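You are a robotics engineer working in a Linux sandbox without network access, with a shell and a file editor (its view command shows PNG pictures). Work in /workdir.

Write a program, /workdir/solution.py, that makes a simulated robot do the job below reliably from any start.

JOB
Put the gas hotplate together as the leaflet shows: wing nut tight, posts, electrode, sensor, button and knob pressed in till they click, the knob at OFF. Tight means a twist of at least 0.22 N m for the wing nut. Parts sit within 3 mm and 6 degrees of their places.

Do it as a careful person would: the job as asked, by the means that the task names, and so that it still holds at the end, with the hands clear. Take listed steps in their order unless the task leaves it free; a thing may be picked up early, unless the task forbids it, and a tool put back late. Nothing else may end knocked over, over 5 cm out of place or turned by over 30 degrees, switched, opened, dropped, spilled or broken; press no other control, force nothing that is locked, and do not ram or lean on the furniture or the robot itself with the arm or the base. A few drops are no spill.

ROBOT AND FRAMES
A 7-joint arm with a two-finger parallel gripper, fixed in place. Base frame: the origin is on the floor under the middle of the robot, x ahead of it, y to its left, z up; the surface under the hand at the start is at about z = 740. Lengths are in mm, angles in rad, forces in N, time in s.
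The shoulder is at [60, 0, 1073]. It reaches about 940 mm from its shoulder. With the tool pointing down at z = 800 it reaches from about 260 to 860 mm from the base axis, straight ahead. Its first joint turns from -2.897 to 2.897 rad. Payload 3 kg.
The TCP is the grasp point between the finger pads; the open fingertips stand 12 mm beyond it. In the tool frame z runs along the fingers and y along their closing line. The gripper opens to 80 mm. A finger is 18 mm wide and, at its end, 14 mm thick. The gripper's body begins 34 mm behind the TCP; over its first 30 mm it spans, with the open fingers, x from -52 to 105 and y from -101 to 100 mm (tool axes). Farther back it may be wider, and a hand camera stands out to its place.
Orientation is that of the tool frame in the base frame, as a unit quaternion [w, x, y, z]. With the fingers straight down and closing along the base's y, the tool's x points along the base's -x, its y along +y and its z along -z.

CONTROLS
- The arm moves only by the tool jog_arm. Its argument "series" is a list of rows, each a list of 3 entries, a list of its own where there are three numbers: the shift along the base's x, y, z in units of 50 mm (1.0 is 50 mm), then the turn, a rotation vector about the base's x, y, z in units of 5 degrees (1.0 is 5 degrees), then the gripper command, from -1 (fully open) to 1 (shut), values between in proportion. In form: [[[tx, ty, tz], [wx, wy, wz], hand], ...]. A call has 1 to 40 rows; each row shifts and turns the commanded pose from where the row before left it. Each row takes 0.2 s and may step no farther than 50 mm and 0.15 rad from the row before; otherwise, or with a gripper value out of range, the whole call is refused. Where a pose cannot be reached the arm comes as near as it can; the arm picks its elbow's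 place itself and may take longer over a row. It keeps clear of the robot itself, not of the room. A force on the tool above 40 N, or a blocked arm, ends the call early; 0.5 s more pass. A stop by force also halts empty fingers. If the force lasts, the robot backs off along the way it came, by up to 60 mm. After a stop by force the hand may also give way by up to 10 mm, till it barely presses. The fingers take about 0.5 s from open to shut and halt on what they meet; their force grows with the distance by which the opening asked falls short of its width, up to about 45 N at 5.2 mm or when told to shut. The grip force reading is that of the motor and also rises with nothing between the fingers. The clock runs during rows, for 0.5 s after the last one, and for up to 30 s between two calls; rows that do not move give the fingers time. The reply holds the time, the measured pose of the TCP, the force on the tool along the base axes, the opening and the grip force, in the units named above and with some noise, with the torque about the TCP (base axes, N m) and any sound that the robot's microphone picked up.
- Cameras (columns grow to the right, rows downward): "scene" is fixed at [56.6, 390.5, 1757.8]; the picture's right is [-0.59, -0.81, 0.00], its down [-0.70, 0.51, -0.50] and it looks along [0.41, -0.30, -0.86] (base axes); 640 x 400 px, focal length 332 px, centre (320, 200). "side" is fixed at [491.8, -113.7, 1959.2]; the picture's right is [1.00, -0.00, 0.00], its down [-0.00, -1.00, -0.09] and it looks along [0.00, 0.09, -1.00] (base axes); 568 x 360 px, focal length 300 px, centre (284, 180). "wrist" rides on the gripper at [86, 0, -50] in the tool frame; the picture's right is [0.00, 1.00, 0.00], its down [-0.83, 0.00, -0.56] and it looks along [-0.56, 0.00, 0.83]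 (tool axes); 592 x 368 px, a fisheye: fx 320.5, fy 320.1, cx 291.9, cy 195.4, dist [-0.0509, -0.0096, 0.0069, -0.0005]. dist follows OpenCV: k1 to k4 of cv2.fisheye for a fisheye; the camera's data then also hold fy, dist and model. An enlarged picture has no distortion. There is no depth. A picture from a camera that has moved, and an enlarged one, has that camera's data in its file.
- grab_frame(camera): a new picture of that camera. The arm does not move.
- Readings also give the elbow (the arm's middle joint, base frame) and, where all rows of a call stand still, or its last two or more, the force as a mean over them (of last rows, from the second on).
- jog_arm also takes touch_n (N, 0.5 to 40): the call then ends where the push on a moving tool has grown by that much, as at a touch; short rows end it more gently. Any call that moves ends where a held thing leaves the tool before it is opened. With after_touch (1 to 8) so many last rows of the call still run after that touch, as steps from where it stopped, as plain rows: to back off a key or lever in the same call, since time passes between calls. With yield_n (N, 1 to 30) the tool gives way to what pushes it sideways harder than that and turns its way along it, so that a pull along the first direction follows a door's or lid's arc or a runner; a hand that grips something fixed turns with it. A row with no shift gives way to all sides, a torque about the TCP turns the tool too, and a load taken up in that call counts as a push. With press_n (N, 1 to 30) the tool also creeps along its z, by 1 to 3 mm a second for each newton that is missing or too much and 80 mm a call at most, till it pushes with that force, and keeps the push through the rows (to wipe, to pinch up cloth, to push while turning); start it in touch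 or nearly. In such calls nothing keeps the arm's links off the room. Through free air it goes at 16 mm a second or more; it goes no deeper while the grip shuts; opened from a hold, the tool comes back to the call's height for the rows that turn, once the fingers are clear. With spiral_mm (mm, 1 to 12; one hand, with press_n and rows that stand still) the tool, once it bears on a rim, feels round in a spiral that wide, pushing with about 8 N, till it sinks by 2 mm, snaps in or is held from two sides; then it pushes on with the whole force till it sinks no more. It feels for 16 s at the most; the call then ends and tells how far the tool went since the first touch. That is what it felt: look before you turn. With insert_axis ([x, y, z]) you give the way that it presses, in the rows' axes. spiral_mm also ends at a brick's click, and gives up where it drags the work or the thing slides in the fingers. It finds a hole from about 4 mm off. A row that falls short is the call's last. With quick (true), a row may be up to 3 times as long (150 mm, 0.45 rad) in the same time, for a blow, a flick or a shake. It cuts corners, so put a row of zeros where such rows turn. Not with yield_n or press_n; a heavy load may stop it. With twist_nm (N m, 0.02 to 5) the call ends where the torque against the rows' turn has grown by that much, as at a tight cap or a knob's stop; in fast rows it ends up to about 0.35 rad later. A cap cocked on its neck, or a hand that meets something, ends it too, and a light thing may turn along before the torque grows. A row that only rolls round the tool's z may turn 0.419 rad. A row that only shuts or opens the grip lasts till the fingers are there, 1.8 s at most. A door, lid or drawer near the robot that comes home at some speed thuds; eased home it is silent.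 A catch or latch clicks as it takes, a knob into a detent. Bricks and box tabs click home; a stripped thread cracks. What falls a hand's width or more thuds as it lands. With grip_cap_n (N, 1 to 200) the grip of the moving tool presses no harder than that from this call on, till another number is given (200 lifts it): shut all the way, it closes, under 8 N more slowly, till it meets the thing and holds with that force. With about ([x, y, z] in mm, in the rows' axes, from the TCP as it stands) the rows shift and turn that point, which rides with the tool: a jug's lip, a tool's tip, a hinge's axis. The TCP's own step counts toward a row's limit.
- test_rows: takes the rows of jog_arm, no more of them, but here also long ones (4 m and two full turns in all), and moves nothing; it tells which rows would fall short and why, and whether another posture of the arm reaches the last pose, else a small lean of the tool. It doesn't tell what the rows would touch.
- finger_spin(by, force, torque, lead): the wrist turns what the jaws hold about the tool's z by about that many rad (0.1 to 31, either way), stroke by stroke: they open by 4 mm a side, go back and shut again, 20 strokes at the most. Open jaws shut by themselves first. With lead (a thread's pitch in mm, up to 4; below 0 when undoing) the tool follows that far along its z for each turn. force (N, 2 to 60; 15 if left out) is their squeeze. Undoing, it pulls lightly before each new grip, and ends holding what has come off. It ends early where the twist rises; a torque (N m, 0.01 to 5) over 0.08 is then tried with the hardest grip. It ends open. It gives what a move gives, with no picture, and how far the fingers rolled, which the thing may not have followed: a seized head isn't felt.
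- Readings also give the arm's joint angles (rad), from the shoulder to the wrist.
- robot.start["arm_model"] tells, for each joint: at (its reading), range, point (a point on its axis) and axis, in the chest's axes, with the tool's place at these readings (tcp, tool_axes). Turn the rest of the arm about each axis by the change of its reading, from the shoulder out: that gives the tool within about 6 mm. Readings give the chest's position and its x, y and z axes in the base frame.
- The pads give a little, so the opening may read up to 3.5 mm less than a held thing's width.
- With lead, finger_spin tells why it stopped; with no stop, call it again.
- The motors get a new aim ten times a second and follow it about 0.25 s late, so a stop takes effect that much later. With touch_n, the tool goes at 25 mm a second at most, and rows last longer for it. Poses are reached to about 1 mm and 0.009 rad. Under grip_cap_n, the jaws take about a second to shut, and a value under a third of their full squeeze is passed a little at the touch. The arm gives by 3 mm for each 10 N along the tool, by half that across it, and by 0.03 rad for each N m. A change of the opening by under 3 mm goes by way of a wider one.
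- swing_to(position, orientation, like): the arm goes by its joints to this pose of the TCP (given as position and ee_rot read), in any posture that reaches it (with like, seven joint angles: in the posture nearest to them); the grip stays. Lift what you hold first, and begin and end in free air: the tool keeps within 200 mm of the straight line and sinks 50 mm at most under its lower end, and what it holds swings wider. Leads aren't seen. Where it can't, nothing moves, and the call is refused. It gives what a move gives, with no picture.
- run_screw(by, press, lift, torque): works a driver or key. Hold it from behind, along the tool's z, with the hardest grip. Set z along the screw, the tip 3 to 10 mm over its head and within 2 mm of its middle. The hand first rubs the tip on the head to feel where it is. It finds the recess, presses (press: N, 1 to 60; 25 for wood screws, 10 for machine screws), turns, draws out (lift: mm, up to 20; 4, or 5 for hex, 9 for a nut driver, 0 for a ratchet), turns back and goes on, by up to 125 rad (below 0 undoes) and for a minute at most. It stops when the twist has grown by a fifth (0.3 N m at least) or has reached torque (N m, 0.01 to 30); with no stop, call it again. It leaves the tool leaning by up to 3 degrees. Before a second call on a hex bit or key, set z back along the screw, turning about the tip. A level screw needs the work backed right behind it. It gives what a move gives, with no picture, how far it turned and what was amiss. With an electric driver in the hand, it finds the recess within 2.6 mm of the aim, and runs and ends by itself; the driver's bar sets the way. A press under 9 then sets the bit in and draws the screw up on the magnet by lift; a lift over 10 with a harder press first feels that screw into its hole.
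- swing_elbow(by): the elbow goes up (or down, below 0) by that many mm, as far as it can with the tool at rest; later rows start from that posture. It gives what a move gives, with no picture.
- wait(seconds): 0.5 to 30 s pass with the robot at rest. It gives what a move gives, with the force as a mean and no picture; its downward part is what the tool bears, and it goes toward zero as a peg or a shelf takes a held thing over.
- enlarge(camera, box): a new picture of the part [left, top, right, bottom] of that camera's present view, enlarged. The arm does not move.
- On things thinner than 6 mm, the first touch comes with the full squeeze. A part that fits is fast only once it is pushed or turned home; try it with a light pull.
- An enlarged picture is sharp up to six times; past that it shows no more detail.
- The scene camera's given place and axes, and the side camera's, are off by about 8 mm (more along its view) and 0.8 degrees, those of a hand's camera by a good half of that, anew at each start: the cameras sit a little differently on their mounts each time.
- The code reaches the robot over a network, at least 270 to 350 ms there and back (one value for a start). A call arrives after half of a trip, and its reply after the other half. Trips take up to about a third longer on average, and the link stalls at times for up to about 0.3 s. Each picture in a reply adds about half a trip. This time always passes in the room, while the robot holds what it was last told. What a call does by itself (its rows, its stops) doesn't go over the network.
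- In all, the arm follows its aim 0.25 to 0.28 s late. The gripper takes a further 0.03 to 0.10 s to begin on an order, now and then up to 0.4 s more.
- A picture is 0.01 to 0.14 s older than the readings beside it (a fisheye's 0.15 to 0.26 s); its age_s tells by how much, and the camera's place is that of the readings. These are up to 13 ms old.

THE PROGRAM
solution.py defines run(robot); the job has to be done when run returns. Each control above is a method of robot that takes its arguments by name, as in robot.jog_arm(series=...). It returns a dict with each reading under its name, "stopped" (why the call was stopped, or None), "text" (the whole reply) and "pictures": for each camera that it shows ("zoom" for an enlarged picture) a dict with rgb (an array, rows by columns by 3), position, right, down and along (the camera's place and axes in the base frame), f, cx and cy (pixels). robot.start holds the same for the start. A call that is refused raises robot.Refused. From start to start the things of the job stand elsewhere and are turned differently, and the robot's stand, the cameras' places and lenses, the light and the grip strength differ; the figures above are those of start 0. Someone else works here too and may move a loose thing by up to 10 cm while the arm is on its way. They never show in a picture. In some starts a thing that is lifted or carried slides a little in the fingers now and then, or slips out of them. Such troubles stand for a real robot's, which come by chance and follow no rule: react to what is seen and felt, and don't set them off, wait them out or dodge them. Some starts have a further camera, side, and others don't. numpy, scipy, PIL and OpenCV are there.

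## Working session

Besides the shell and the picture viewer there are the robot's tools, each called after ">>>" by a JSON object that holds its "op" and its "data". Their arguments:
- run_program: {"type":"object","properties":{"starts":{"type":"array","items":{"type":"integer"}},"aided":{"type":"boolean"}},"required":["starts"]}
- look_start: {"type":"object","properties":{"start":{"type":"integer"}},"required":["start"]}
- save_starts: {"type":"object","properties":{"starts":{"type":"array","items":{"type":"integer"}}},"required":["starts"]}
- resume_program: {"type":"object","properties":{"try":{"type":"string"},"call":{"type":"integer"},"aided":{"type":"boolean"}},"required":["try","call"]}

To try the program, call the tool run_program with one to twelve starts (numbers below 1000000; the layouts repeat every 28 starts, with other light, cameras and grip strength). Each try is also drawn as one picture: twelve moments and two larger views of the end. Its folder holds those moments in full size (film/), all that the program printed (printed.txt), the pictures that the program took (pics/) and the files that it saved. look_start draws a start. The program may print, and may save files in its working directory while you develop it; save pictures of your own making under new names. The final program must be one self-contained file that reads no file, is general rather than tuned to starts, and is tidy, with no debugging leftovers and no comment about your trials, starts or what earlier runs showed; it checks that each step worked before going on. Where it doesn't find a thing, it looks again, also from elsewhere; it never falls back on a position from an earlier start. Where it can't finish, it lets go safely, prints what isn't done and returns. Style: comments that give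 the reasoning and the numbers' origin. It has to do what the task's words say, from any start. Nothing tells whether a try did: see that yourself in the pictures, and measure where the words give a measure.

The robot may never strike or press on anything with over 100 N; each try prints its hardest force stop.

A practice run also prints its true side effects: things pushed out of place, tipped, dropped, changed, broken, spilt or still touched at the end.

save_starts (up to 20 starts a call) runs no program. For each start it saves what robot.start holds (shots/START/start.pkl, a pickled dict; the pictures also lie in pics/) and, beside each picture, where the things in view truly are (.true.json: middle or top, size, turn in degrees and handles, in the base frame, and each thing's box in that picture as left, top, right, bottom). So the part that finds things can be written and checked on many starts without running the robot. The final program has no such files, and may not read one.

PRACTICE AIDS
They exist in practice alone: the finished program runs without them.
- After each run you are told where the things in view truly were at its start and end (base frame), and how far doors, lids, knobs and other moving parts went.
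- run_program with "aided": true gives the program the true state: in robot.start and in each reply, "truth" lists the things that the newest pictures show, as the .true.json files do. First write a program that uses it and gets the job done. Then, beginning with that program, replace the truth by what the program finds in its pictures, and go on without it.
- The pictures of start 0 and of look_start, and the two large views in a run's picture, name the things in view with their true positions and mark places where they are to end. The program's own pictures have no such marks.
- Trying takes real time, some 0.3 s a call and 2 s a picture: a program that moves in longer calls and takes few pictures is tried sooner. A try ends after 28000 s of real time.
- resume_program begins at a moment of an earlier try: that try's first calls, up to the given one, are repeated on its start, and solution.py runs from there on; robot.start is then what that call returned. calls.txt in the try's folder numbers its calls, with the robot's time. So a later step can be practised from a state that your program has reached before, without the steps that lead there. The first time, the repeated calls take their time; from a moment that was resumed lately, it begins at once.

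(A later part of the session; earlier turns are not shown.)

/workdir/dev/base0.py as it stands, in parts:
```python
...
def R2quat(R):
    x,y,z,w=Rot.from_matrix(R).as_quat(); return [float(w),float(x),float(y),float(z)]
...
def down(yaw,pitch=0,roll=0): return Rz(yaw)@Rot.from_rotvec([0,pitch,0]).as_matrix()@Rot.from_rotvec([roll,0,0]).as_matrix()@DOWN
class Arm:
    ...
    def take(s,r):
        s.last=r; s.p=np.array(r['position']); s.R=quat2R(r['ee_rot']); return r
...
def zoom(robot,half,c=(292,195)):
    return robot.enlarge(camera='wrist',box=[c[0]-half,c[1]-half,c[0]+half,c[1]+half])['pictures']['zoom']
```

View /tmp/a.png

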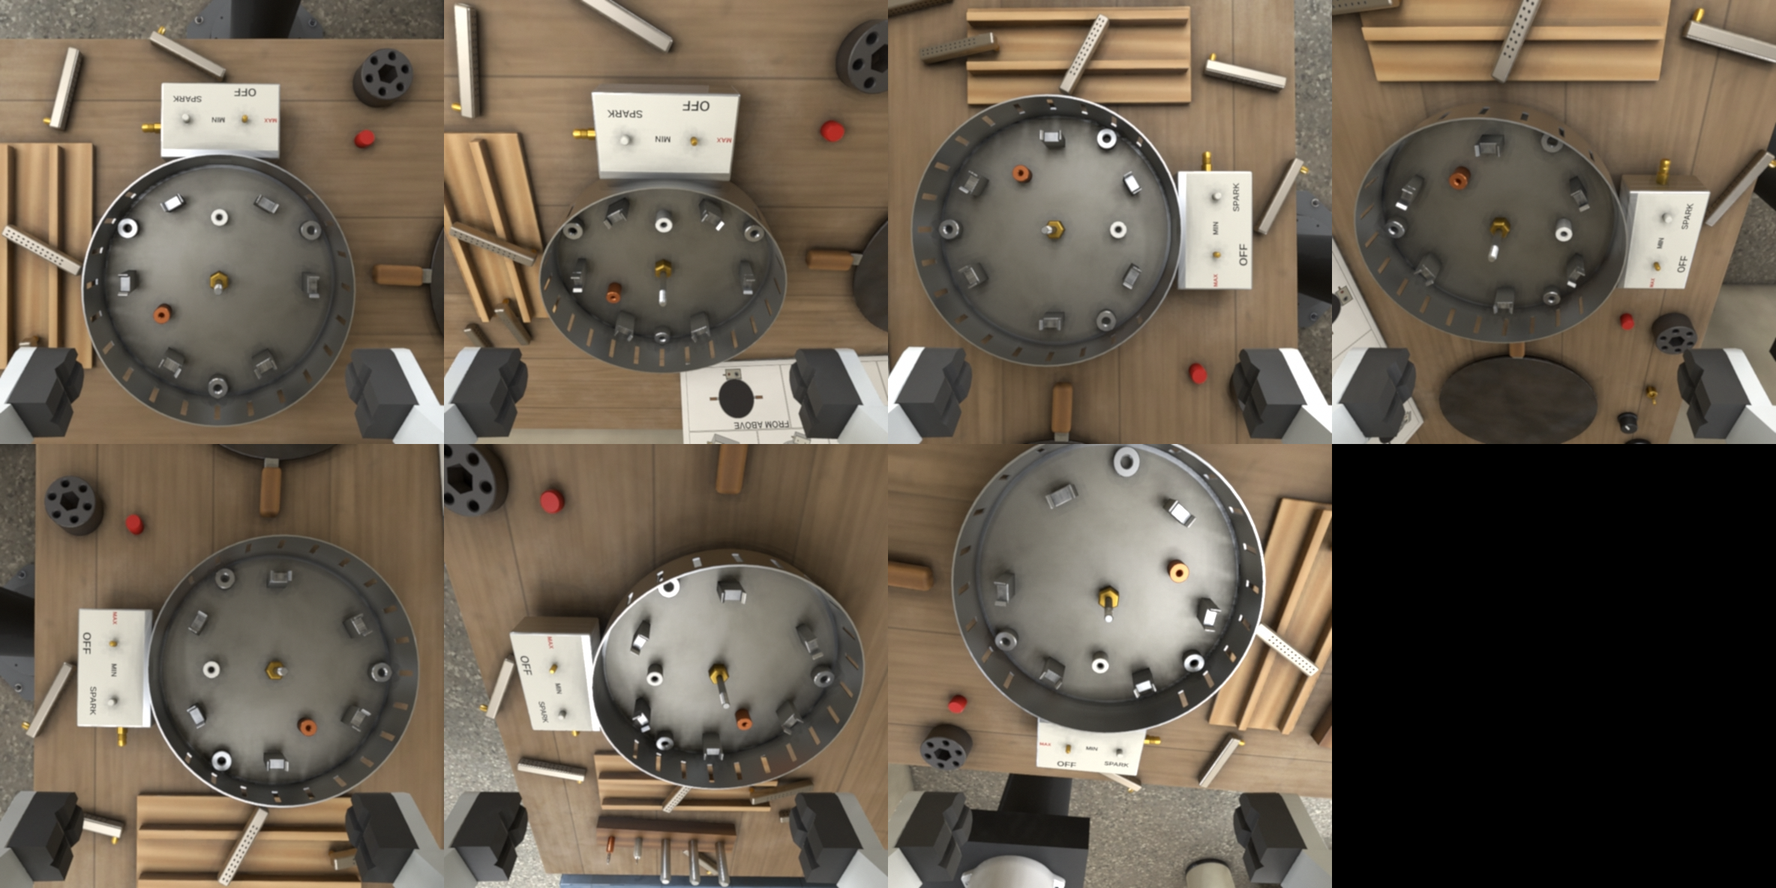

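View /tmp/b.png

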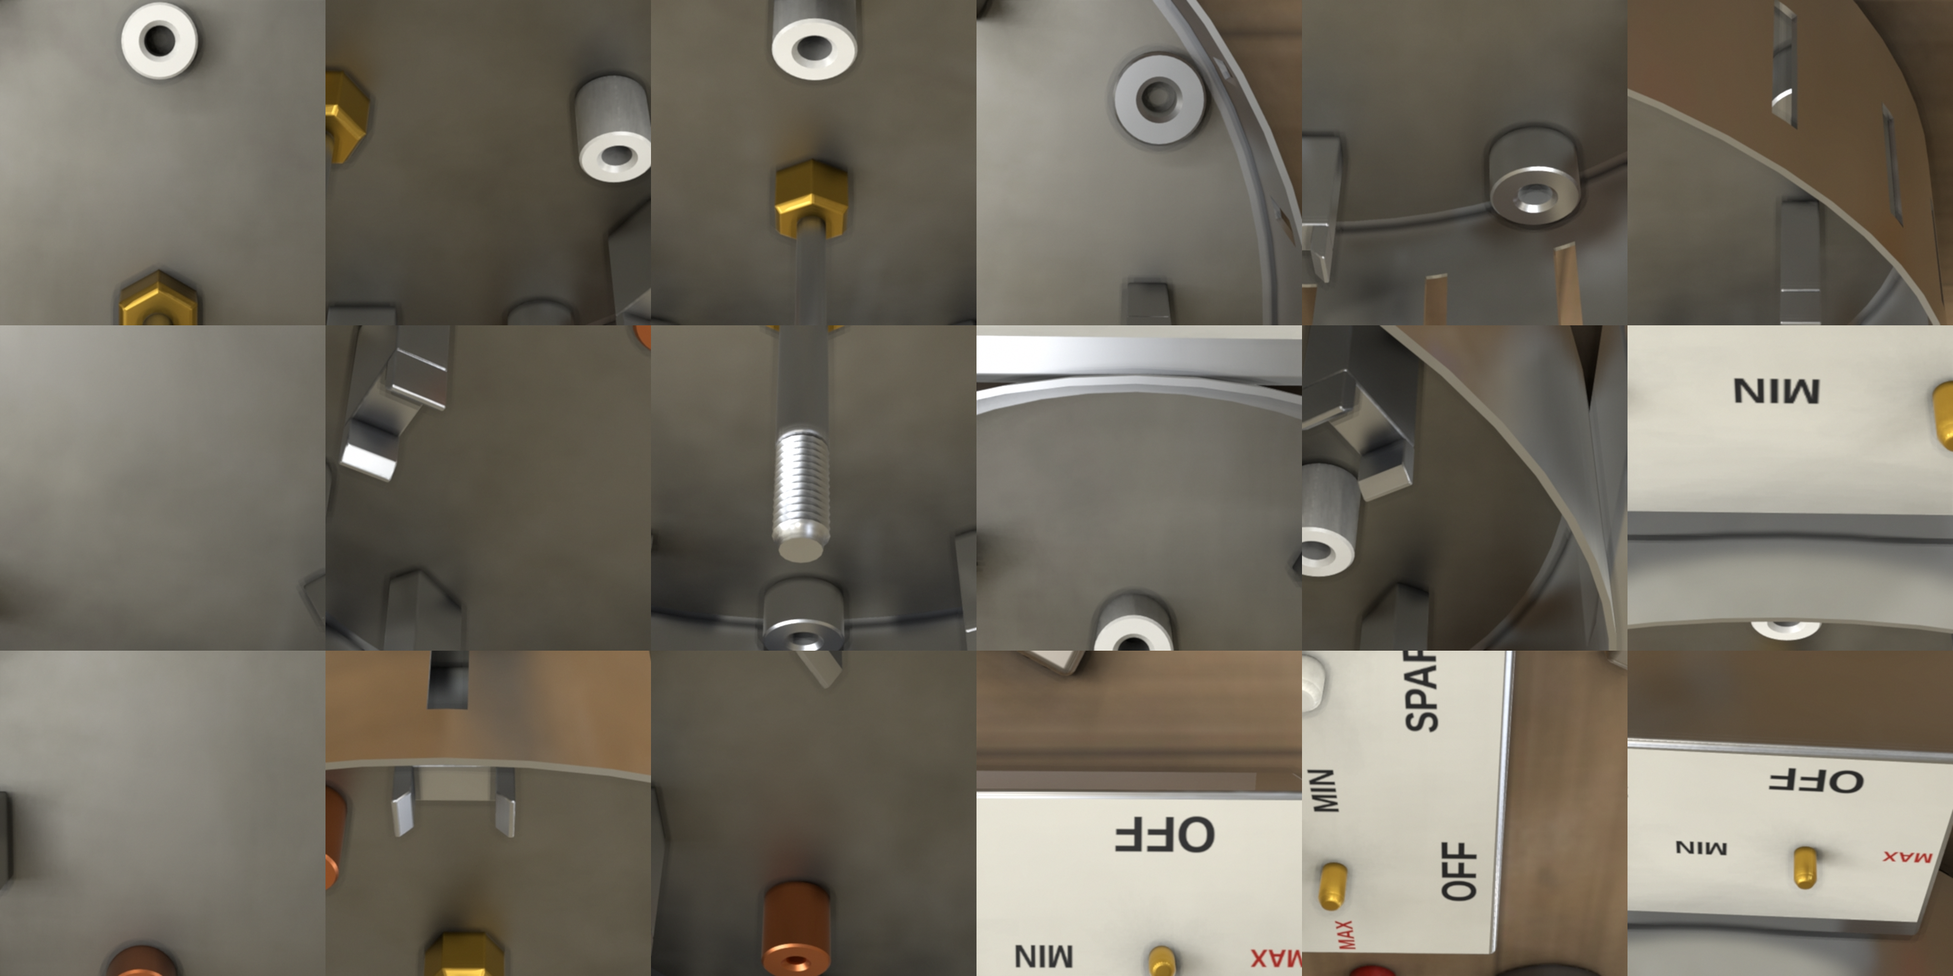

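```bash
cd /workdir; cat > dev/v0.py <<'EOF'
import numpy as np, cv2, json, glob
from scipy.spatial.transform import Rotation as Rot
from PIL import Image
np.set_printoptions(precision=2,suppress=True,linewidth=200)
def load(f):
    f=f.rsplit('.',1)[0]
    d=json.load(open(f+'.json')); d['rgb']=np.array(Image.open(f+'.png').convert('RGB')); return d
def rot(v): return cv2.Rodrigues(np.asarray(v,float))[0]
def Rz(a): return rot([0,0,a])
class View:
    def __init__(s,pic,mount=np.zeros(6)):
        s.pic=pic; s.rgb=pic['rgb']; s.img=cv2.GaussianBlur(np.sqrt(s.rgb.astype(np.float32)+8)*16,(0,0),0.7)
        A=np.array([pic['right'],pic['down'],pic['along']],float).T
        u,_,vt=np.linalg.svd(A); s.R0=u@vt; s.c0=np.array(pic['position'],float); s.f=pic['f']
        s.set(mount)
    def set(s,m):
        s.R=s.R0@rot(np.asarray(m[3:6])/200); s.c=s.c0+s.R0@m[:3]; return s
    def project(s,P):
        d=(np.asarray(P,float)-s.c)@s.R; x,y,z=d[...,0],d[...,1],d[...,2]; p=s.pic
        if 'dist' in p:
            r=np.hypot(x,y)+1e-9; t=np.arctan2(r,z); k=p['dist']; t2=t*t
            g=t*(1+t2*(k[0]+t2*(k[1]+t2*(k[2]+t2*k[3]))))/r
            return np.stack([p['cx']-.5+p['f']*g*x,p['cy']-.5+p['fy']*g*y],-1)
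        z=np.maximum(z,1e-3)
        return np.stack([p['cx']-.5+p['f']*x/z,p['cy']-.5+p['f']*y/z],-1)
    def ray(s,uv):
        uv=np.asarray(uv,float); p=s.pic
        return np.stack([(uv[...,0]+.5-p['cx'])/p['f'],(uv[...,1]+.5-p['cy'])/p['f'],np.ones(uv.shape[:-1])],-1)@s.R.T
    def on_z(s,uv,z):
        r=s.ray(uv); return s.c+r*((z-s.c[2])/r[...,2])[...,None]
    def plane(s,o,ex,ey,nx,ny,res):
        gx,gy=np.meshgrid((np.arange(nx)-(nx-1)/2)*res,(np.arange(ny)-(ny-1)/2)*res)
        uv=s.project(np.array(o)+gx[...,None]*ex+gy[...,None]*ey).astype(np.float32)
        return cv2.remap(s.rgb,uv[...,0],uv[...,1],cv2.INTER_CUBIC)
def circle(c,r,n=24,a0=0,a1=2*np.pi):
    a=a0+(np.arange(n)+.5)/n*(a1-a0); z=0*a
    return np.array(c,float)+r*np.stack([np.cos(a),np.sin(a),z],1),np.stack([-np.sin(a),np.cos(a),z],1)
def line(p,q,n=8):
    p=np.array(p,float); q=np.array(q,float); t=(np.arange(n)+.5)/n
    return p+t[:,None]*(q-p),np.tile((q-p)/np.linalg.norm(q-p),(n,1))
def cat(L): return np.concatenate([l[0] for l in L]),np.concatenate([l[1] for l in L])
def cands(v,P,T,reach):
    u=v.project(P); t=v.project(P+0.3*T)-u; t/=np.linalg.norm(t,axis=1)[:,None]+1e-9
    n=np.stack([-t[:,1],t[:,0]],1); s=np.arange(-reach-1,reach+1.01,0.5)
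    h,w=v.img.shape[:2]
    prof=0
    for k in(-1.2,0,1.2):
        q=(u[:,None]+s[None,:,None]*n[:,None]+k*t[:,None]).astype(np.float32)
        prof=prof+cv2.remap(v.img,q[...,0],q[...,1],cv2.INTER_LINEAR,borderMode=cv2.BORDER_REPLICATE)/3
    g=np.linalg.norm(prof[:,2:]-prof[:,:-2],axis=2); s=s[1:-1]
    a,b,c=g[:,:-2],g[:,1:-1],g[:,2:]
    pk=(b>a)&(b>=c); off=s[1:-1]+0.25*(a-c)/np.minimum(a-2*b+c,-1e-6)*pk
    ok=(u[:,0]>2)&(u[:,0]<w-3)&(u[:,1]>2)&(u[:,1]<h-3)
    return u,n,off,pk*ok[:,None]*b*b/(b*b+12**2)*np.sqrt(b/30)
def fit(views,model,x,sigmas=(6,4,2.5,1.5,1,0.7),prior=None,mount=False,verbose=False):
    x=np.array(x,float); x0=x.copy(); prior=np.full(len(x),1e3) if prior is None else np.array(prior,float)
    def uv(x,v):
        if mount: v.set(x[:6])
        P,T=model(x,v); return P,T,v.project(P)
    for sg in sigmas:
        D=[]
        for v in views:
            P,T,u=uv(x,v); u,n,off,w=cands(v,P,T,np.ceil(2.5*sg+1))
            J=np.stack([((uv(x+0.01*e,v)[2]-u)*n).sum(1)/0.01 for e in np.eye(len(x))],1)
            D.append((J,off,w))
        J,off,w=[np.concatenate(k) for k in zip(*D)]
        dx=np.zeros(len(x))
        for it in range(6):
            k=w*np.exp(-0.5*((off-(J@dx)[:,None])/sg)**2); W=k.sum(1)
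            tgt=(k*off).sum(1)/(W+1e-9); W=W/(W+0.15)
            H=(J.T*W)@J/sg**2+np.diag(prior**-2.)
            dx=np.linalg.solve(H,(J.T*W)@tgt/sg**2-(x-x0)/prior**2)
        res=tgt-J@dx; x=x+dx
        if verbose: print(sg,x,W.mean(),np.sqrt((W*res**2).sum()/W.sum()))
    if mount:
        for v in views: v.set(x[:6])
    return x,W.mean(),np.sqrt(np.diag(np.linalg.inv(H)))
def draw(v,P,scale=1,col=(255,0,255)):
    im=cv2.resize(v.rgb,None,fx=scale,fy=scale,interpolation=cv2.INTER_CUBIC)
    for u in (v.project(P)+.5)*scale-.5:
        if np.abs(u).max()<5000: cv2.circle(im,(int(round(u[0])),int(round(u[1]))),1 if scale>1 else 0,col,-1)
    return im
def mont(ims,nc,out):
    h=max(i.shape[0] for i in ims); w=max(i.shape[1] for i in ims)
    W=np.zeros((h*((len(ims)+nc-1)//nc),w*nc,3),np.uint8)
    for k,i in enumerate(ims):
        if i.ndim==2: i=np.dstack([i]*3)
        W[k//nc*h:k//nc*h+i.shape[0],k%nc*w:k%nc*w+i.shape[1]]=i
    Image.fromarray(W).save(out)
EOF
cat > /tmp/c.py <<'EOF'
import sys; sys.path.insert(0,'/workdir/dev')
from v0 import *
F=sorted(glob.glob('/workdir/runs/007_start0/pics/*zoom.png'))
V=[View(load(f)) for f in F]
from scipy.optimize import least_squares
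def px(i,x,y): return (i,np.array([x-(i%4)*444,y-(i//4)*444])/0.75)
obs={'white':[px(0,219,217),px(1,663,225),px(2,1118,229),px(3,1563,233),px(4,211,669),px(5,655,679),px(6,1100,665)],
'copper':[px(0,162,314),px(1,613,297),px(2,1021,174),px(3,1458,182),px(4,308,728),px(5,743,723),px(6,1179,572)],
'far':[px(0,218,387),px(1,661,337),px(2,949,229),px(3,1395,229),px(4,381,672),px(5,824,679),px(6,1126,462)],
'right':[px(0,127,228),px(1,573,231),px(2,1107,138),px(4,221,761),px(5,665,744),px(6,1194,662)],
'left':[px(0,310,229),px(1,754,233),px(2,1106,321),px(3,1552,298),px(4,225,578),px(6,1005,640)]}
def res(x):
    for v in V[:7]: v.set(x[:6])
    return np.concatenate([V[i].project(x[6+3*k:9+3*k])-u for k,o in enumerate(obs.values()) for i,u in o])
r=least_squares(res,np.r_[np.zeros(6),np.tile([600,-100,770],5)]); print(r.x[:6],r.x[6:].reshape(-1,3),r.fun.std())
def model(x,v):
    L=[]
    for k in range(5):
        c=x[6+3*k:9+3*k]; L+=[circle(c,x[21+k]),circle(c-[0,0,1.2],x[26+k],12)]
    L.append(circle(x[31:34],x[34],120))
    return cat(L)
x=np.r_[r.x,8,8,10,10,10,3,3,3.5,3.5,3.5,621,-110,798,135]
x,q,sd=fit(V[:7],model,x,sigmas=(3,2,2,1.5,1,1,.7),mount=True); print(x[:6],x[6:21].reshape(-1,3),x[21:],q,sd)
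x,q,sd=fit(V,model,x,sigmas=(2,1.5,1,1,.7),mount=True); print(x[:6],x[6:21].reshape(-1,3),x[21:],q,sd)
np.save('/tmp/x0.npy',x)
mont([draw(V[i],model(x,V[i])[0]) for i in (0,1,3,7,8,9,10,11,15)],3,'/tmp/a.png')
EOF
python3 /tmp/c.py
```

```text
[ 1.38 -5.38 17.56  0.01 -0.26 -2.07] [[ 550.05 -110.02  779.65]
 [ 652.39 -168.88  779.63]
 [ 730.53 -109.94  773.75]
 [ 562.15 -207.05  775.2 ]
 [ 562.48  -12.09  773.3 ]] 0.5602283069334113
[ 1.98 -5.06  2.15  0.3  -0.45 -1.1 ] [[ 549.46 -109.64  780.6 ]
 [ 653.78 -170.62  779.39]
 [ 738.37 -110.86  773.81]
 [ 561.69 -211.38  774.72]
 [ 563.2    -8.07  774.18]] [   9.03    5.79   10.85   10.94   10.87    3.07    0.02    4.04    4.15    4.16  621.42 -109.88  816.31  132.63] 0.7727352200697601 [0.21 0.18 0.87 0.09 0.11 0.25 0.06 0.06 0.15 0.25 0.2  0.19 0.44 0.24 0.17 0.14 0.24 0.16 0.15 0.25 0.16 0.05 0.06 0.06 0.06 0.06 0.07 0.09 0.07 0.07 0.07 0.15 0.09 0.13 0.31]
[ 2.61 -4.48 -0.02  0.58 -0.75 -0.96] [[ 549.71 -109.35  780.51]
 [ 653.87 -171.69  779.95]
 [ 738.99 -110.99  774.84]
 [ 561.65 -211.94  774.8 ]
 [ 563.3    -7.47  774.36]] [   9.06    5.57   10.96   11.     10.91    3.52   -0.      3.91    4.18    3.85  621.78 -109.89  816.63  133.38] 0.23688060629366683 [0.04 0.05 0.09 0.03 0.03 0.05 0.02 0.02 0.04 0.06 0.06 0.06 0.09 0.06 0.08 0.06 0.07 0.15 0.03 0.03 0.06 0.01 0.04 0.04 0.05 0.02 0.02 0.09 0.07 0.07 0.03 0.03 0.02 0.05 0.03]
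```

View /tmp/a.png

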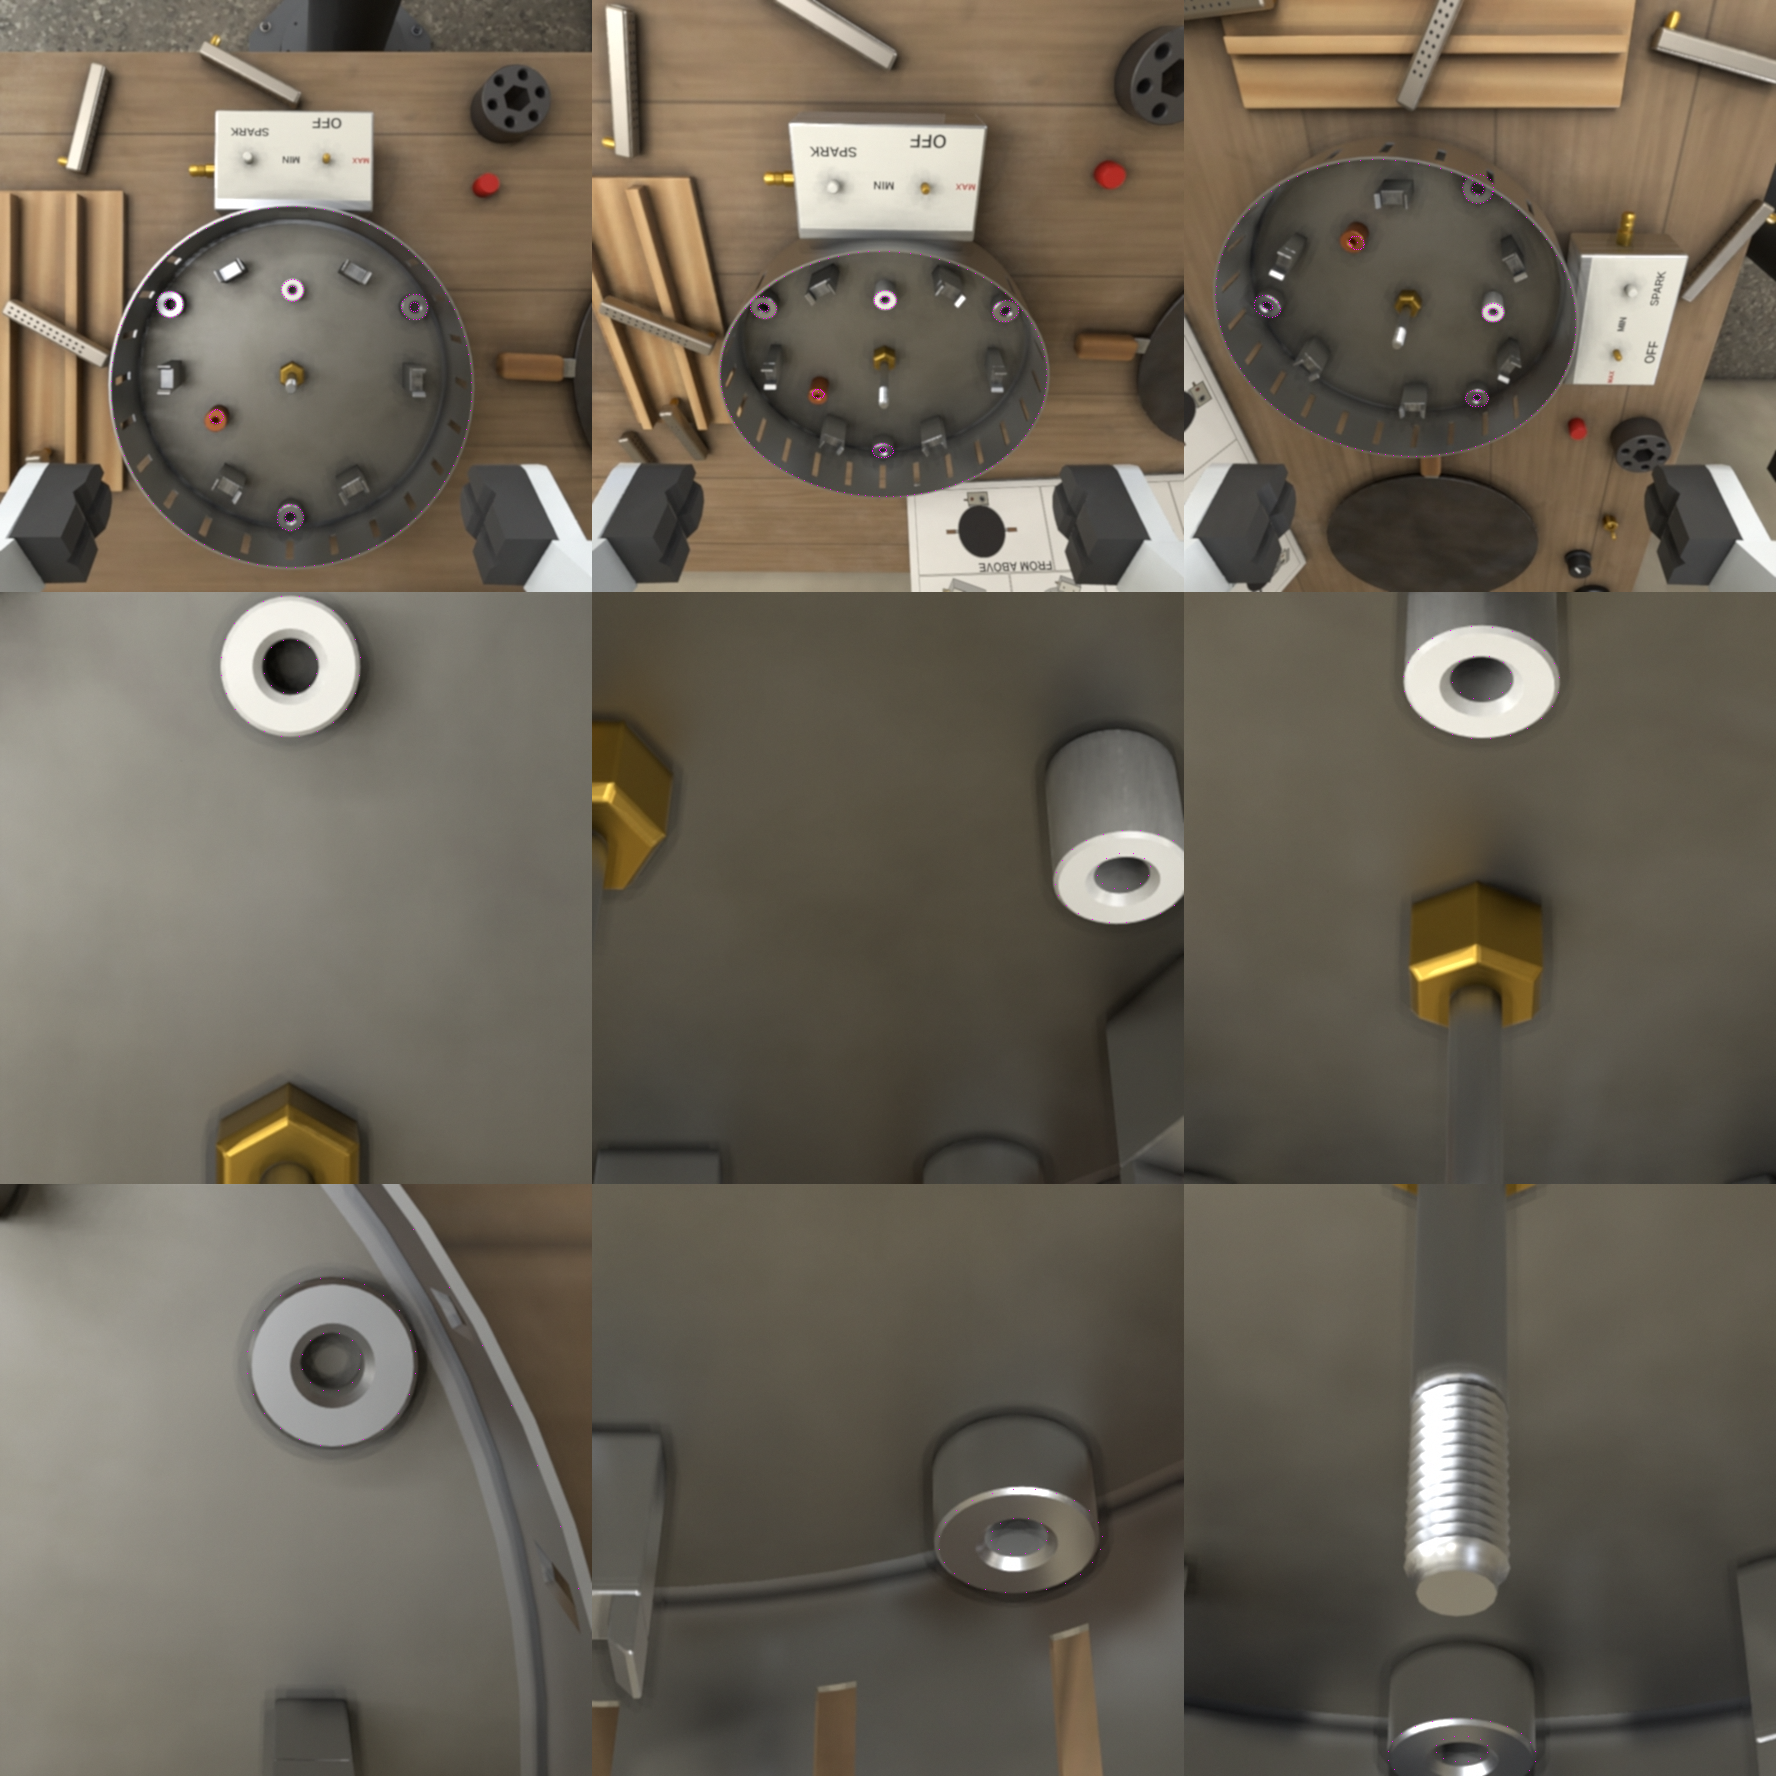

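```bash
cd /workdir; cat dev/base0.py > solution.py; cat >> solution.py <<'EOF'
np.set_printoptions(precision=2,suppress=True,linewidth=200)
def run(robot):
    a=Arm(robot)
    P=np.array([600,-100,950.]); R=down(0)
    r=a.take(robot.swing_to(position=P.tolist(),orientation=R2quat(R),like=[-0.2,0.1,0,2.2,0,0.9,-0.2])); print(r['text'])
    def show(tag): print(tag,a.p-P,np.degrees(Rot.from_matrix(a.R@R.T).as_rotvec()),a.last['joint angles'],a.last['wrist_force'])
    show('swing')
    for d,n in (([0.25,0,0],12),([-0.25,0,0],6),([0,0.5,0],6),([0,0,-1],8),([0,0,-5],6),([0,0,0],3)):
        for i in range(n):
            P=P+d
            a.take(robot.jog_arm(series=[[(np.array(d)/50).tolist(),[0,0,0],-1]])); show(str(d))
    for i in range(4):
        d=np.array([0,0,-2.*(-1)**i]);P=P+10*d
        a.take(robot.jog_arm(series=[[(d/50).tolist(),[0,0,0],-1]]*10,touch_n=5)); show('touch')
    for i in range(4):
        d=np.array([0,0,-2.*(-1)**i]);P=P+10*d
        a.take(robot.jog_arm(series=[[(d/50).tolist(),[0,0,0],-1]]*10+[[[0,0,0],[0,0,0],-1]]*3)); show('hold')
        print(a.last['text'][-200:] if i==0 else '')
    for i in range(4):
        a.take(robot.swing_to(position=P.tolist(),orientation=R2quat(R),like=[-0.2,0.1,0,2.2,0,0.9,-0.2]));show('swing')
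    for g in (0,0.5,0.55,0.6,0.7,0.9,1,0.5):
        r=a.take(robot.jog_arm(series=[[[0,0,0],[0,0,0],g]])); print(g,r['width'],r['gripper_force'],r['time_s']); show('grip')
EOF
```

```text
(no output)
```

>>> {"op": "run_program", "data": {"starts": [0]}}

```text
start 0: the program ran to its end; ended at 91 s after 62 calls; force stops 0; side effects: none; picture: runs/008_start0/film.png
truly, at the start (base frame, mm): gas hotplate drum middle [583.0, -110.0, 784.0], turned -91.0 degrees; burner hub middle [386.0, 81.0, 754.0], turned -75.0 degrees; burner arm middle [395.0, -299.0, 747.0], turned 166.0 degrees; burner arm middle [626.0, -528.0, 747.0], turned 130.0 degrees; burner arm middle [798.0, -392.0, 747.0], turned -167.0 degrees; burner arm middle [352.0, -146.0, 747.0], turned 62.0 degrees; burner arm middle [587.0, -309.0, 762.0], turned -119.0 degrees; burner arm middle [736.0, -325.0, 751.0], turned 5.0 degrees; burner cover middle [393.0, 428.0, 745.0], turned -42.0 degrees; crepe plate middle [624.0, 279.0, 752.0], turned -93.0 degrees; wing nut middle [394.0, 238.0, 749.0], turned -71.0 degrees; plate post middle [565.0, -444.0, 788.0], turned -94.0 degrees; plate post middle [609.0, -448.0, 788.0], turned -94.0 degrees; plate post middle [654.0, -451.0, 788.0], turned -94.0 degrees; spark electrode middle [520.0, -441.0, 776.0], turned -94.0 degrees; flame sensor middle [475.0, -438.0, 776.0], turned -94.0 degrees
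truly, at the end (base frame, mm): gas hotplate drum middle [583.0, -110.0, 784.0], turned -91.0 degrees; burner hub middle [386.0, 81.0, 754.0], turned -75.0 degrees; burner arm middle [395.0, -299.0, 747.0], turned 166.0 degrees; burner arm middle [626.0, -528.0, 747.0], turned 130.0 degrees; burner arm middle [798.0, -392.0, 747.0], turned -167.0 degrees; burner arm middle [352.0, -146.0, 747.0], turned 62.0 degrees; burner arm middle [587.0, -309.0, 762.0], turned -119.0 degrees; burner arm middle [736.0, -325.0, 751.0], turned 5.0 degrees; burner cover middle [393.0, 428.0, 745.0], turned -42.0 degrees; crepe plate middle [624.0, 279.0, 752.0], turned -93.0 degrees; wing nut middle [394.0, 238.0, 749.0], turned -71.0 degrees; plate post middle [565.0, -444.0, 788.0], turned -94.0 degrees; plate post middle [609.0, -448.0, 788.0], turned -94.0 degrees; plate post middle [654.0, -451.0, 788.0], turned -94.0 degrees; spark electrode middle [520.0, -441.0, 776.0], turned -94.0 degrees; gas knob middle [425.0, 326.0, 751.0], turned 32.0 degrees
8] [-0.3, 0.0, -0.1]
touch [-0.3 -0.2  0.4] [-0.11 -0.11 -0.11] [-0.162, 0.23, -0.014, 2.218, 0.003, 0.691, -0.178] [-0.1, 0.0, 0.6]
touch [-0.4 -0.3  0. ] [-0.11 -0.11 -0.11] [-0.164, 0.271, -0.014, 2.224, 0.005, 0.646, -0.18] [0.1, 0.4, 0.8]
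touch [-0.3  0.   0.1] [-0.11 -0.11 -0.11] [-0.162, 0.23, -0.016, 2.218, 0.003, 0.691, -0.178] [-0.2, -0.3, 0.3]
hold [-0.2 -0.1  0. ] [-0.11 -0.11 -0.11] [-0.162, 0.271, -0.014, 2.224, 0.005, 0.646, -0.178] [0.2, 0.1, -0.2]
.178]
elbow: [223.4, -25.4, 1353.3]
joints allow a turn about the tool's z of: [2.967, -4.189]
chest position: [0.1, 0.0, 1072.9]
chest axes: [[1.0, 0.0, -0.0001], [0.0, 1.0, 0.0], [0.0001, 0.0, 1.0]]
hold [-0.6 -0.1 -0.2] [-0.11 -0.11 -0.11] [-0.162, 0.23, -0.016, 2.218, 0.005, 0.689, -0.178] [-0.6, 0.5, -0.2]

hold [ 0.  -0.5 -0.5] [-0.11 -0.11 -0.11] [-0.162, 0.272, -0.016, 2.222, 0.005, 0.644, -0.18] [0.7, -0.5, -0.2]

hold [-0.1 -0.3  0. ] [-0.11 -0.11 -0.11] [-0.162, 0.23, -0.016, 2.218, 0.005, 0.691, -0.18] [0.7, 0.4, 0.1]

swing [-0.1  0.2  0. ] [ 0.   -0.11 -0.11] [-0.023, 0.234, -0.154, 2.217, 0.056, 0.691, -0.213] [0.2, 0.1, -0.4]
swing [-0.1  0.2  0. ] [-0.11 -0.11 -0.11] [-0.023, 0.234, -0.154, 2.217, 0.054, 0.691, -0.213] [0.5, -0.7, 0.8]
swing [-0.1  0.2  0. ] [-0.11 -0.11 -0.11] [-0.023, 0.234, -0.154, 2.217, 0.054, 0.691, -0.213] [0.2, -0.5, 0.4]
swing [-0.1  0.2  0. ] [-0.11 -0.11 -0.11] [-0.023, 0.234, -0.154, 2.217, 0.054, 0.691, -0.213] [-0.1, 0.9, 0.0]
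0 40.0 0.1 80.5
grip [-0.1  0.2  0. ] [-0.11 -0.11 -0.11] [-0.023, 0.234, -0.154, 2.217, 0.054, 0.691, -0.213] [-0.3, -0.7, 0.0]
0.5 20.0 0.1 81.8
grip [-0.1  0.2  0. ] [-0.11 -0.11 -0.11] [-0.023, 0.234, -0.154, 2.217, 0.054, 0.691, -0.213] [0.2, 0.0, 0.8]
0.55 17.9 0.0 83.4
grip [-0.1  0.2  0. ] [-0.11 -0.11 -0.11] [-0.023, 0.234, -0.154, 2.217, 0.054, 0.691, -0.213] [0.2, 0.5, -0.1]
0.6 16.0 0.1 84.7
grip [-0.1  0.2  0. ] [-0.11 -0.11 -0.11] [-0.023, 0.234, -0.154, 2.217, 0.054, 0.691, -0.213] [-0.5, -0.8, -0.1]
0.7 11.7 0.0 86.4
grip [-0.1  0.2  0. ] [-0.11 -0.11 -0.11] [-0.023, 0.234, -0.154, 2.217, 0.054, 0.691, -0.213] [1.1, -0.6, -0.3]
0.9 3.6 0.1 87.5
grip [-0.1  0.2  0. ] [-0.11 -0.11 -0.11] [-0.023, 0.234, -0.154, 2.217, 0.054, 0.691, -0.213] [-0.1, -0.2, -1.0]
1 0.0 34.9 89.1
grip [-0.1  0.2  0. ] [-0.11 -0.11 -0.11] [-0.023, 0.234, -0.154, 2.217, 0.054, 0.691, -0.213] [-1.1, -0.7, 0.4]
0.5 19.9 0.1 90.5
grip [-0.1  0.2  0. ] [-0.11 -0.11 -0.11] [-0.023, 0.234, -0.154, 2.217, 0.054, 0.691, -0.213] [0.0, 0.4, -0.1]
```

```bash
cd /workdir; cat $(ls -d runs/* | tail -1)/printed.txt; python3 - <<'EOF'
import json,glob,collections
S=collections.defaultdict(set)
for f in glob.glob('/workdir/shots/*/pics/*.true.json'):
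    for t in json.load(open(f))['things']: S[t['name']].add(tuple(t['size'])+(tuple(t['foot_top_z']) if 'arm' not in t['name'] else ()))
print(S)
EOF
```

```text
time_s: 2.4
position: [600.3, -99.9, 950.3]
ee_rot: [0.001, 0.001, 1.0, -0.001]
wrist_force: [1.5, -0.1, -0.6]
wrist_torque: [-0.01, -0.02, -0.01]
width: 80.0
gripper_force: 0.0
joint angles: [-0.168, 0.161, -0.016, 2.199, 0.002, 0.78, -0.182]
elbow: [188.5, -23.4, 1371.7]
chest position: [-0.0, 0.0, 1072.9]
chest axes: [[1.0, 0.0001, 0.0], [-0.0001, 1.0, 0.0], [0.0, 0.0, 1.0]]
swing [0.3 0.1 0.3] [-0.11 -0.11 -0.11] [-0.168, 0.161, -0.016, 2.199, 0.002, 0.78, -0.182] [1.5, -0.1, -0.6]
[0.25, 0, 0] [0.05 0.2  0.  ] [-0.11 -0.11 -0.11] [-0.168, 0.161, -0.016, 2.201, 0.002, 0.778, -0.182] [-0.7, 0.6, -0.3]
[0.25, 0, 0] [ 0.2 -0.3  0.1] [-0.11 -0.11 -0.11] [-0.168, 0.164, -0.016, 2.197, 0.003, 0.78, -0.183] [0.6, -0.6, -0.1]
[0.25, 0, 0] [ 0.15 -0.4  -0.8 ] [-0.11 -0.11 -0.11] [-0.168, 0.166, -0.016, 2.197, 0.003, 0.777, -0.183] [0.1, 0.2, -0.7]
[0.25, 0, 0] [-0.1 -0.4 -0.8] [-0.11 -0.11 -0.11] [-0.168, 0.166, -0.016, 2.197, 0.003, 0.777, -0.183] [-0.1, -0.4, 0.1]
[0.25, 0, 0] [-0.35 -0.4  -0.8 ] [-0.11 -0.11 -0.11] [-0.168, 0.166, -0.016, 2.197, 0.003, 0.777, -0.183] [-0.1, -0.2, -0.6]
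[0.25, 0, 0] [-0.6 -0.4 -0.8] [-0.11 -0.11 -0.11] [-0.168, 0.166, -0.016, 2.197, 0.003, 0.777, -0.183] [0.1, -0.3, 1.1]
[0.25, 0, 0] [-0.75 -0.4   0.1 ] [-0.11 -0.11 -0.11] [-0.168, 0.164, -0.016, 2.197, 0.003, 0.778, -0.183] [1.0, 0.4, -0.2]
[0.25, 0, 0] [-0.6  0.2 -0.1] [-0.11 -0.11 -0.11] [-0.166, 0.164, -0.016, 2.196, 0.002, 0.78, -0.182] [-0.2, -0.2, 0.8]
[0.25, 0, 0] [ 0.05 -0.3   0.1 ] [-0.11 -0.11 -0.11] [-0.168, 0.168, -0.016, 2.192, 0.003, 0.78, -0.182] [-0.1, -0.3, 0.5]
[0.25, 0, 0] [-0.2 -0.2  0.1] [-0.11 -0.11 -0.11] [-0.168, 0.168, -0.016, 2.192, 0.003, 0.78, -0.182] [-0.2, 0.4, -0.7]
[0.25, 0, 0] [-0.45 -0.2   0.1 ] [-0.11 -0.11 -0.11] [-0.168, 0.168, -0.016, 2.192, 0.003, 0.78, -0.182] [-0.4, -0.2, 0.2]
[0.25, 0, 0] [-0.7 -0.2  0.1] [-0.11 -0.11 -0.11] [-0.168, 0.168, -0.016, 2.192, 0.003, 0.78, -0.182] [1.0, 0.6, 0.7]
[-0.25, 0, 0] [-0.45 -0.3   0.1 ] [-0.11 -0.11 -0.11] [-0.168, 0.168, -0.016, 2.192, 0.003, 0.78, -0.182] [0.8, 0.8, -0.7]
[-0.25, 0, 0] [-0.2 -0.3  0.1] [-0.11 -0.11 -0.11] [-0.168, 0.168, -0.016, 2.192, 0.003, 0.78, -0.182] [0.0, -0.7, 0.2]
[-0.25, 0, 0] [ 0.05 -0.3   0.1 ] [-0.11 -0.11 -0.11] [-0.168, 0.168, -0.016, 2.192, 0.003, 0.78, -0.182] [-0.5, 1.1, 0.6]
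[-0.25, 0, 0] [-0.4  0.5  0. ] [-0.11 -0.11 -0.11] [-0.166, 0.164, -0.016, 2.196, 0.002, 0.78, -0.182] [-1.0, 0.2, -0.8]
[-0.25, 0, 0] [-0.85 -0.7   0.2 ] [-0.11 -0.11 -0.11] [-0.168, 0.164, -0.016, 2.197, 0.003, 0.778, -0.183] [0.5, 0.1, -0.7]
[-0.25, 0, 0] [-0.5 -0.6  0.2] [-0.11 -0.11 -0.11] [-0.168, 0.164, -0.016, 2.197, 0.003, 0.78, -0.183] [-0.6, 0.3, -1.1]
[0, 0.5, 0] [ 0.2 -0.1  0. ] [-0.11 -0.11 -0.11] [-0.166, 0.164, -0.016, 2.196, 0.002, 0.78, -0.182] [-0.4, -0.2, -0.1]
[0, 0.5, 0] [-0.9 -0.1 -0.1] [-0.11 -0.11 -0.11] [-0.166, 0.162, -0.016, 2.199, 0.002, 0.778, -0.18] [0.2, 0.1, 0.1]
[0, 0.5, 0] [-0.9 -0.6 -0.1] [-0.11 -0.11 -0.11] [-0.166, 0.162, -0.016, 2.199, 0.002, 0.778, -0.18] [0.0, -1.0, -0.1]
[0, 0.5, 0] [-0.2 -0.2  1. ] [-0.11 -0.11 -0.11] [-0.166, 0.162, -0.014, 2.196, 0.002, 0.782, -0.178] [0.2, 0.2, 1.3]
[0, 0.5, 0] [-1.1 -0.3 -0.2] [-0.11 -0.11 -0.11] [-0.164, 0.161, -0.014, 2.201, 0.002, 0.778, -0.178] [-0.4, 0.6, -0.5]
[0, 0.5, 0] [-0.8 -0.6 -0.1] [-0.11 -0.11 -0.23] [-0.164, 0.161, -0.014, 2.199, 0.002, 0.778, -0.178] [-0.2, 0.8, -0.2]
[0, 0, -1] [-0.4  0.  -0.1] [-0.11 -0.11 -0.11] [-0.164, 0.164, -0.014, 2.199, 0.002, 0.777, -0.176] [-0.5, -0.4, 0.1]
[0, 0, -1] [-0.3 -0.1  0. ] [-0.11 -0.11 -0.11] [-0.164, 0.166, -0.014, 2.199, 0.002, 0.775, -0.176] [0.3, -0.3, 0.2]
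[0, 0, -1] [-0.4  0.   0.1] [-0.11 -0.11 -0.11] [-0.164, 0.168, -0.014, 2.201, 0.002, 0.771, -0.176] [0.7, -0.3, 0.5]
[0, 0, -1] [-0.5 -0.1  0. ] [-0.11 -0.11 -0.11] [-0.164, 0.169, -0.014, 2.201, 0.002, 0.77, -0.176] [0.0, 0.1, -0.3]
[0, 0, -1] [-0.5  0.1 -0.1] [-0.11 -0.11 -0.11] [-0.164, 0.171, -0.014, 2.203, 0.002, 0.768, -0.176] [0.2, -0.2, 0.3]
[0, 0, -1] [ 0.3 -0.7 -0.1] [-0.11 -0.11 -0.11] [-0.164, 0.175, -0.014, 2.199, 0.002, 0.766, -0.178] [0.4, -0.1, -0.3]
[0, 0, -1] [ 0.3 -0.6  0.1] [-0.11 -0.11 -0.11] [-0.164, 0.176, -0.014, 2.199, 0.002, 0.763, -0.178] [0.8, 0.2, -0.4]
[0, 0, -1] [-0.4 -0.1  0.2] [-0.11 -0.11 -0.11] [-0.164, 0.176, -0.014, 2.204, 0.002, 0.759, -0.176] [0.9, 0.2, 0.3]
[0, 0, -5] [ 0.  -0.1 -0.1] [-0.11 -0.11 -0.11] [-0.164, 0.185, -0.014, 2.206, 0.003, 0.749, -0.176] [-0.6, 0.4, -0.6]
[0, 0, -5] [-1.2  0.4  0.6] [-0.11 -0.11 -0.11] [-0.162, 0.19, -0.014, 2.211, 0.003, 0.738, -0.176] [-1.0, 0.3, -0.3]
[0, 0, -5] [-0.7  0.6  0.8] [-0.11 -0.11 -0.11] [-0.162, 0.201, -0.014, 2.213, 0.003, 0.726, -0.176] [-0.4, -0.8, 0.7]
[0, 0, -5] [-0.8  0.4  0.3] [-0.11 -0.11 -0.11] [-0.162, 0.211, -0.014, 2.215, 0.003, 0.714, -0.176] [0.0, -0.1, 0.7]
[0, 0, -5] [-1.   0.5 -0.8] [-0.11 -0.11 -0.11] [-0.162, 0.222, -0.014, 2.218, 0.003, 0.702, -0.176] [0.4, 0.4, -0.3]
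[0, 0, -5] [-0.6  0.2 -0.8] [-0.11 -0.11 -0.11] [-0.162, 0.232, -0.014, 2.22, 0.003, 0.688, -0.176] [-0.5, -0.4, 0.1]
[0, 0, 0] [-0.7  0.2 -0.8] [-0.11 -0.11 -0.11] [-0.162, 0.232, -0.014, 2.22, 0.003, 0.689, -0.176] [-0.8, -0.2, 0.3]
[0, 0, 0] [-0.7  0.2 -0.8] [-0.11 -0.11 -0.11] [-0.162, 0.232, -0.014, 2.22, 0.003, 0.689, -0.176] [-0.3, 0.1, 0.4]
[0, 0, 0] [-0.7  0.2 -0.8] [-0.11 -0.11 -0.11] [-0.162, 0.232, -0.014, 2.22, 0.003, 0.689, -0.176] [0.3, 0.1, -0.1]
touch [ 0.  -0.3  0.8] [-0.11 -0.11 -0.11] [-0.164, 0.271, -0.014, 2.222, 0.005, 0.648, -0.178] [-0.3, 0.0, -0.1]
touch [-0.3 -0.2  0.4] [-0.11 -0.11 -0.11] [-0.162, 0.23, -0.014, 2.218, 0.003, 0.691, -0.178] [-0.1, 0.0, 0.6]
touch [-0.4 -0.3  0. ] [-0.11 -0.11 -0.11] [-0.164, 0.271, -0.014, 2.224, 0.005, 0.646, -0.18] [0.1, 0.4, 0.8]
touch [-0.3  0.   0.1] [-0.11 -0.11 -0.11] [-0.162, 0.23, -0.016, 2.218, 0.003, 0.691, -0.178] [-0.2, -0.3, 0.3]
hold [-0.2 -0.1  0. ] [-0.11 -0.11 -0.11] [-0.162, 0.271, -0.014, 2.224, 0.005, 0.646, -0.178] [0.2, 0.1, -0.2]
.178]
elbow: [223.4, -25.4, 1353.3]
joints allow a turn about the tool's z of: [2.967, -4.189]
chest position: [0.1, 0.0, 1072.9]
chest axes: [[1.0, 0.0, -0.0001], [0.0, 1.0, 0.0], [0.0001, 0.0, 1.0]]
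hold [-0.6 -0.1 -0.2] [-0.11 -0.11 -0.11] [-0.162, 0.23, -0.016, 2.218, 0.005, 0.689, -0.178] [-0.6, 0.5, -0.2]

hold [ 0.  -0.5 -0.5] [-0.11 -0.11 -0.11] [-0.162, 0.272, -0.016, 2.222, 0.005, 0.644, -0.18] [0.7, -0.5, -0.2]

hold [-0.1 -0.3  0. ] [-0.11 -0.11 -0.11] [-0.162, 0.23, -0.016, 2.218, 0.005, 0.691, -0.18] [0.7, 0.4, 0.1]

swing [-0.1  0.2  0. ] [ 0.   -0.11 -0.11] [-0.023, 0.234, -0.154, 2.217, 0.056, 0.691, -0.213] [0.2, 0.1, -0.4]
swing [-0.1  0.2  0. ] [-0.11 -0.11 -0.11] [-0.023, 0.234, -0.154, 2.217, 0.054, 0.691, -0.213] [0.5, -0.7, 0.8]
swing [-0.1  0.2  0. ] [-0.11 -0.11 -0.11] [-0.023, 0.234, -0.154, 2.217, 0.054, 0.691, -0.213] [0.2, -0.5, 0.4]
swing [-0.1  0.2  0. ] [-0.11 -0.11 -0.11] [-0.023, 0.234, -0.154, 2.217, 0.054, 0.691, -0.213] [-0.1, 0.9, 0.0]
0 40.0 0.1 80.5
grip [-0.1  0.2  0. ] [-0.11 -0.11 -0.11] [-0.023, 0.234, -0.154, 2.217, 0.054, 0.691, -0.213] [-0.3, -0.7, 0.0]
0.5 20.0 0.1 81.8
grip [-0.1  0.2  0. ] [-0.11 -0.11 -0.11] [-0.023, 0.234, -0.154, 2.217, 0.054, 0.691, -0.213] [0.2, 0.0, 0.8]
0.55 17.9 0.0 83.4
grip [-0.1  0.2  0. ] [-0.11 -0.11 -0.11] [-0.023, 0.234, -0.154, 2.217, 0.054, 0.691, -0.213] [0.2, 0.5, -0.1]
0.6 16.0 0.1 84.7
grip [-0.1  0.2  0. ] [-0.11 -0.11 -0.11] [-0.023, 0.234, -0.154, 2.217, 0.054, 0.691, -0.213] [-0.5, -0.8, -0.1]
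0.7 11.7 0.0 86.4
grip [-0.1  0.2  0. ] [-0.11 -0.11 -0.11] [-0.023, 0.234, -0.154, 2.217, 0.054, 0.691, -0.213] [1.1, -0.6, -0.3]
0.9 3.6 0.1 87.5
grip [-0.1  0.2  0. ] [-0.11 -0.11 -0.11] [-0.023, 0.234, -0.154, 2.217, 0.054, 0.691, -0.213] [-0.1, -0.2, -1.0]
1 0.0 34.9 89.1
grip [-0.1  0.2  0. ] [-0.11 -0.11 -0.11] [-0.023, 0.234, -0.154, 2.217, 0.054, 0.691, -0.213] [-1.1, -0.7, 0.4]
0.5 19.9 0.1 90.5
grip [-0.1  0.2  0. ] [-0.11 -0.11 -0.11] [-0.023, 0.234, -0.154, 2.217, 0.054, 0.691, -0.213] [0.0, 0.4, -0.1]
defaultdict(<class 'set'>, {'gas hotplate drum': {(270.0, 347.0, 88.0, 740.0, 828.0)}, 'burner hub': {(59.0, 59.0, 28.0, 740.0, 768.0)}, 'burner arm': {(98.0, 14.0, 23.0)}, 'burner cover': {(58.0, 58.0, 11.0, 740.0, 751.0)}, 'crepe plate': {(416.0, 280.0, 24.0, 740.0, 764.0)}, 'wing nut': {(40.0, 18.0, 19.0, 740.0, 759.0)}, 'plate post': {(16.0, 16.0, 76.0, 750.0, 826.0)}, 'spark electrode': {(13.0, 13.0, 55.0, 748.0, 803.0)}, 'flame sensor': {(12.0, 12.0, 56.0, 748.0, 804.0)}})
```

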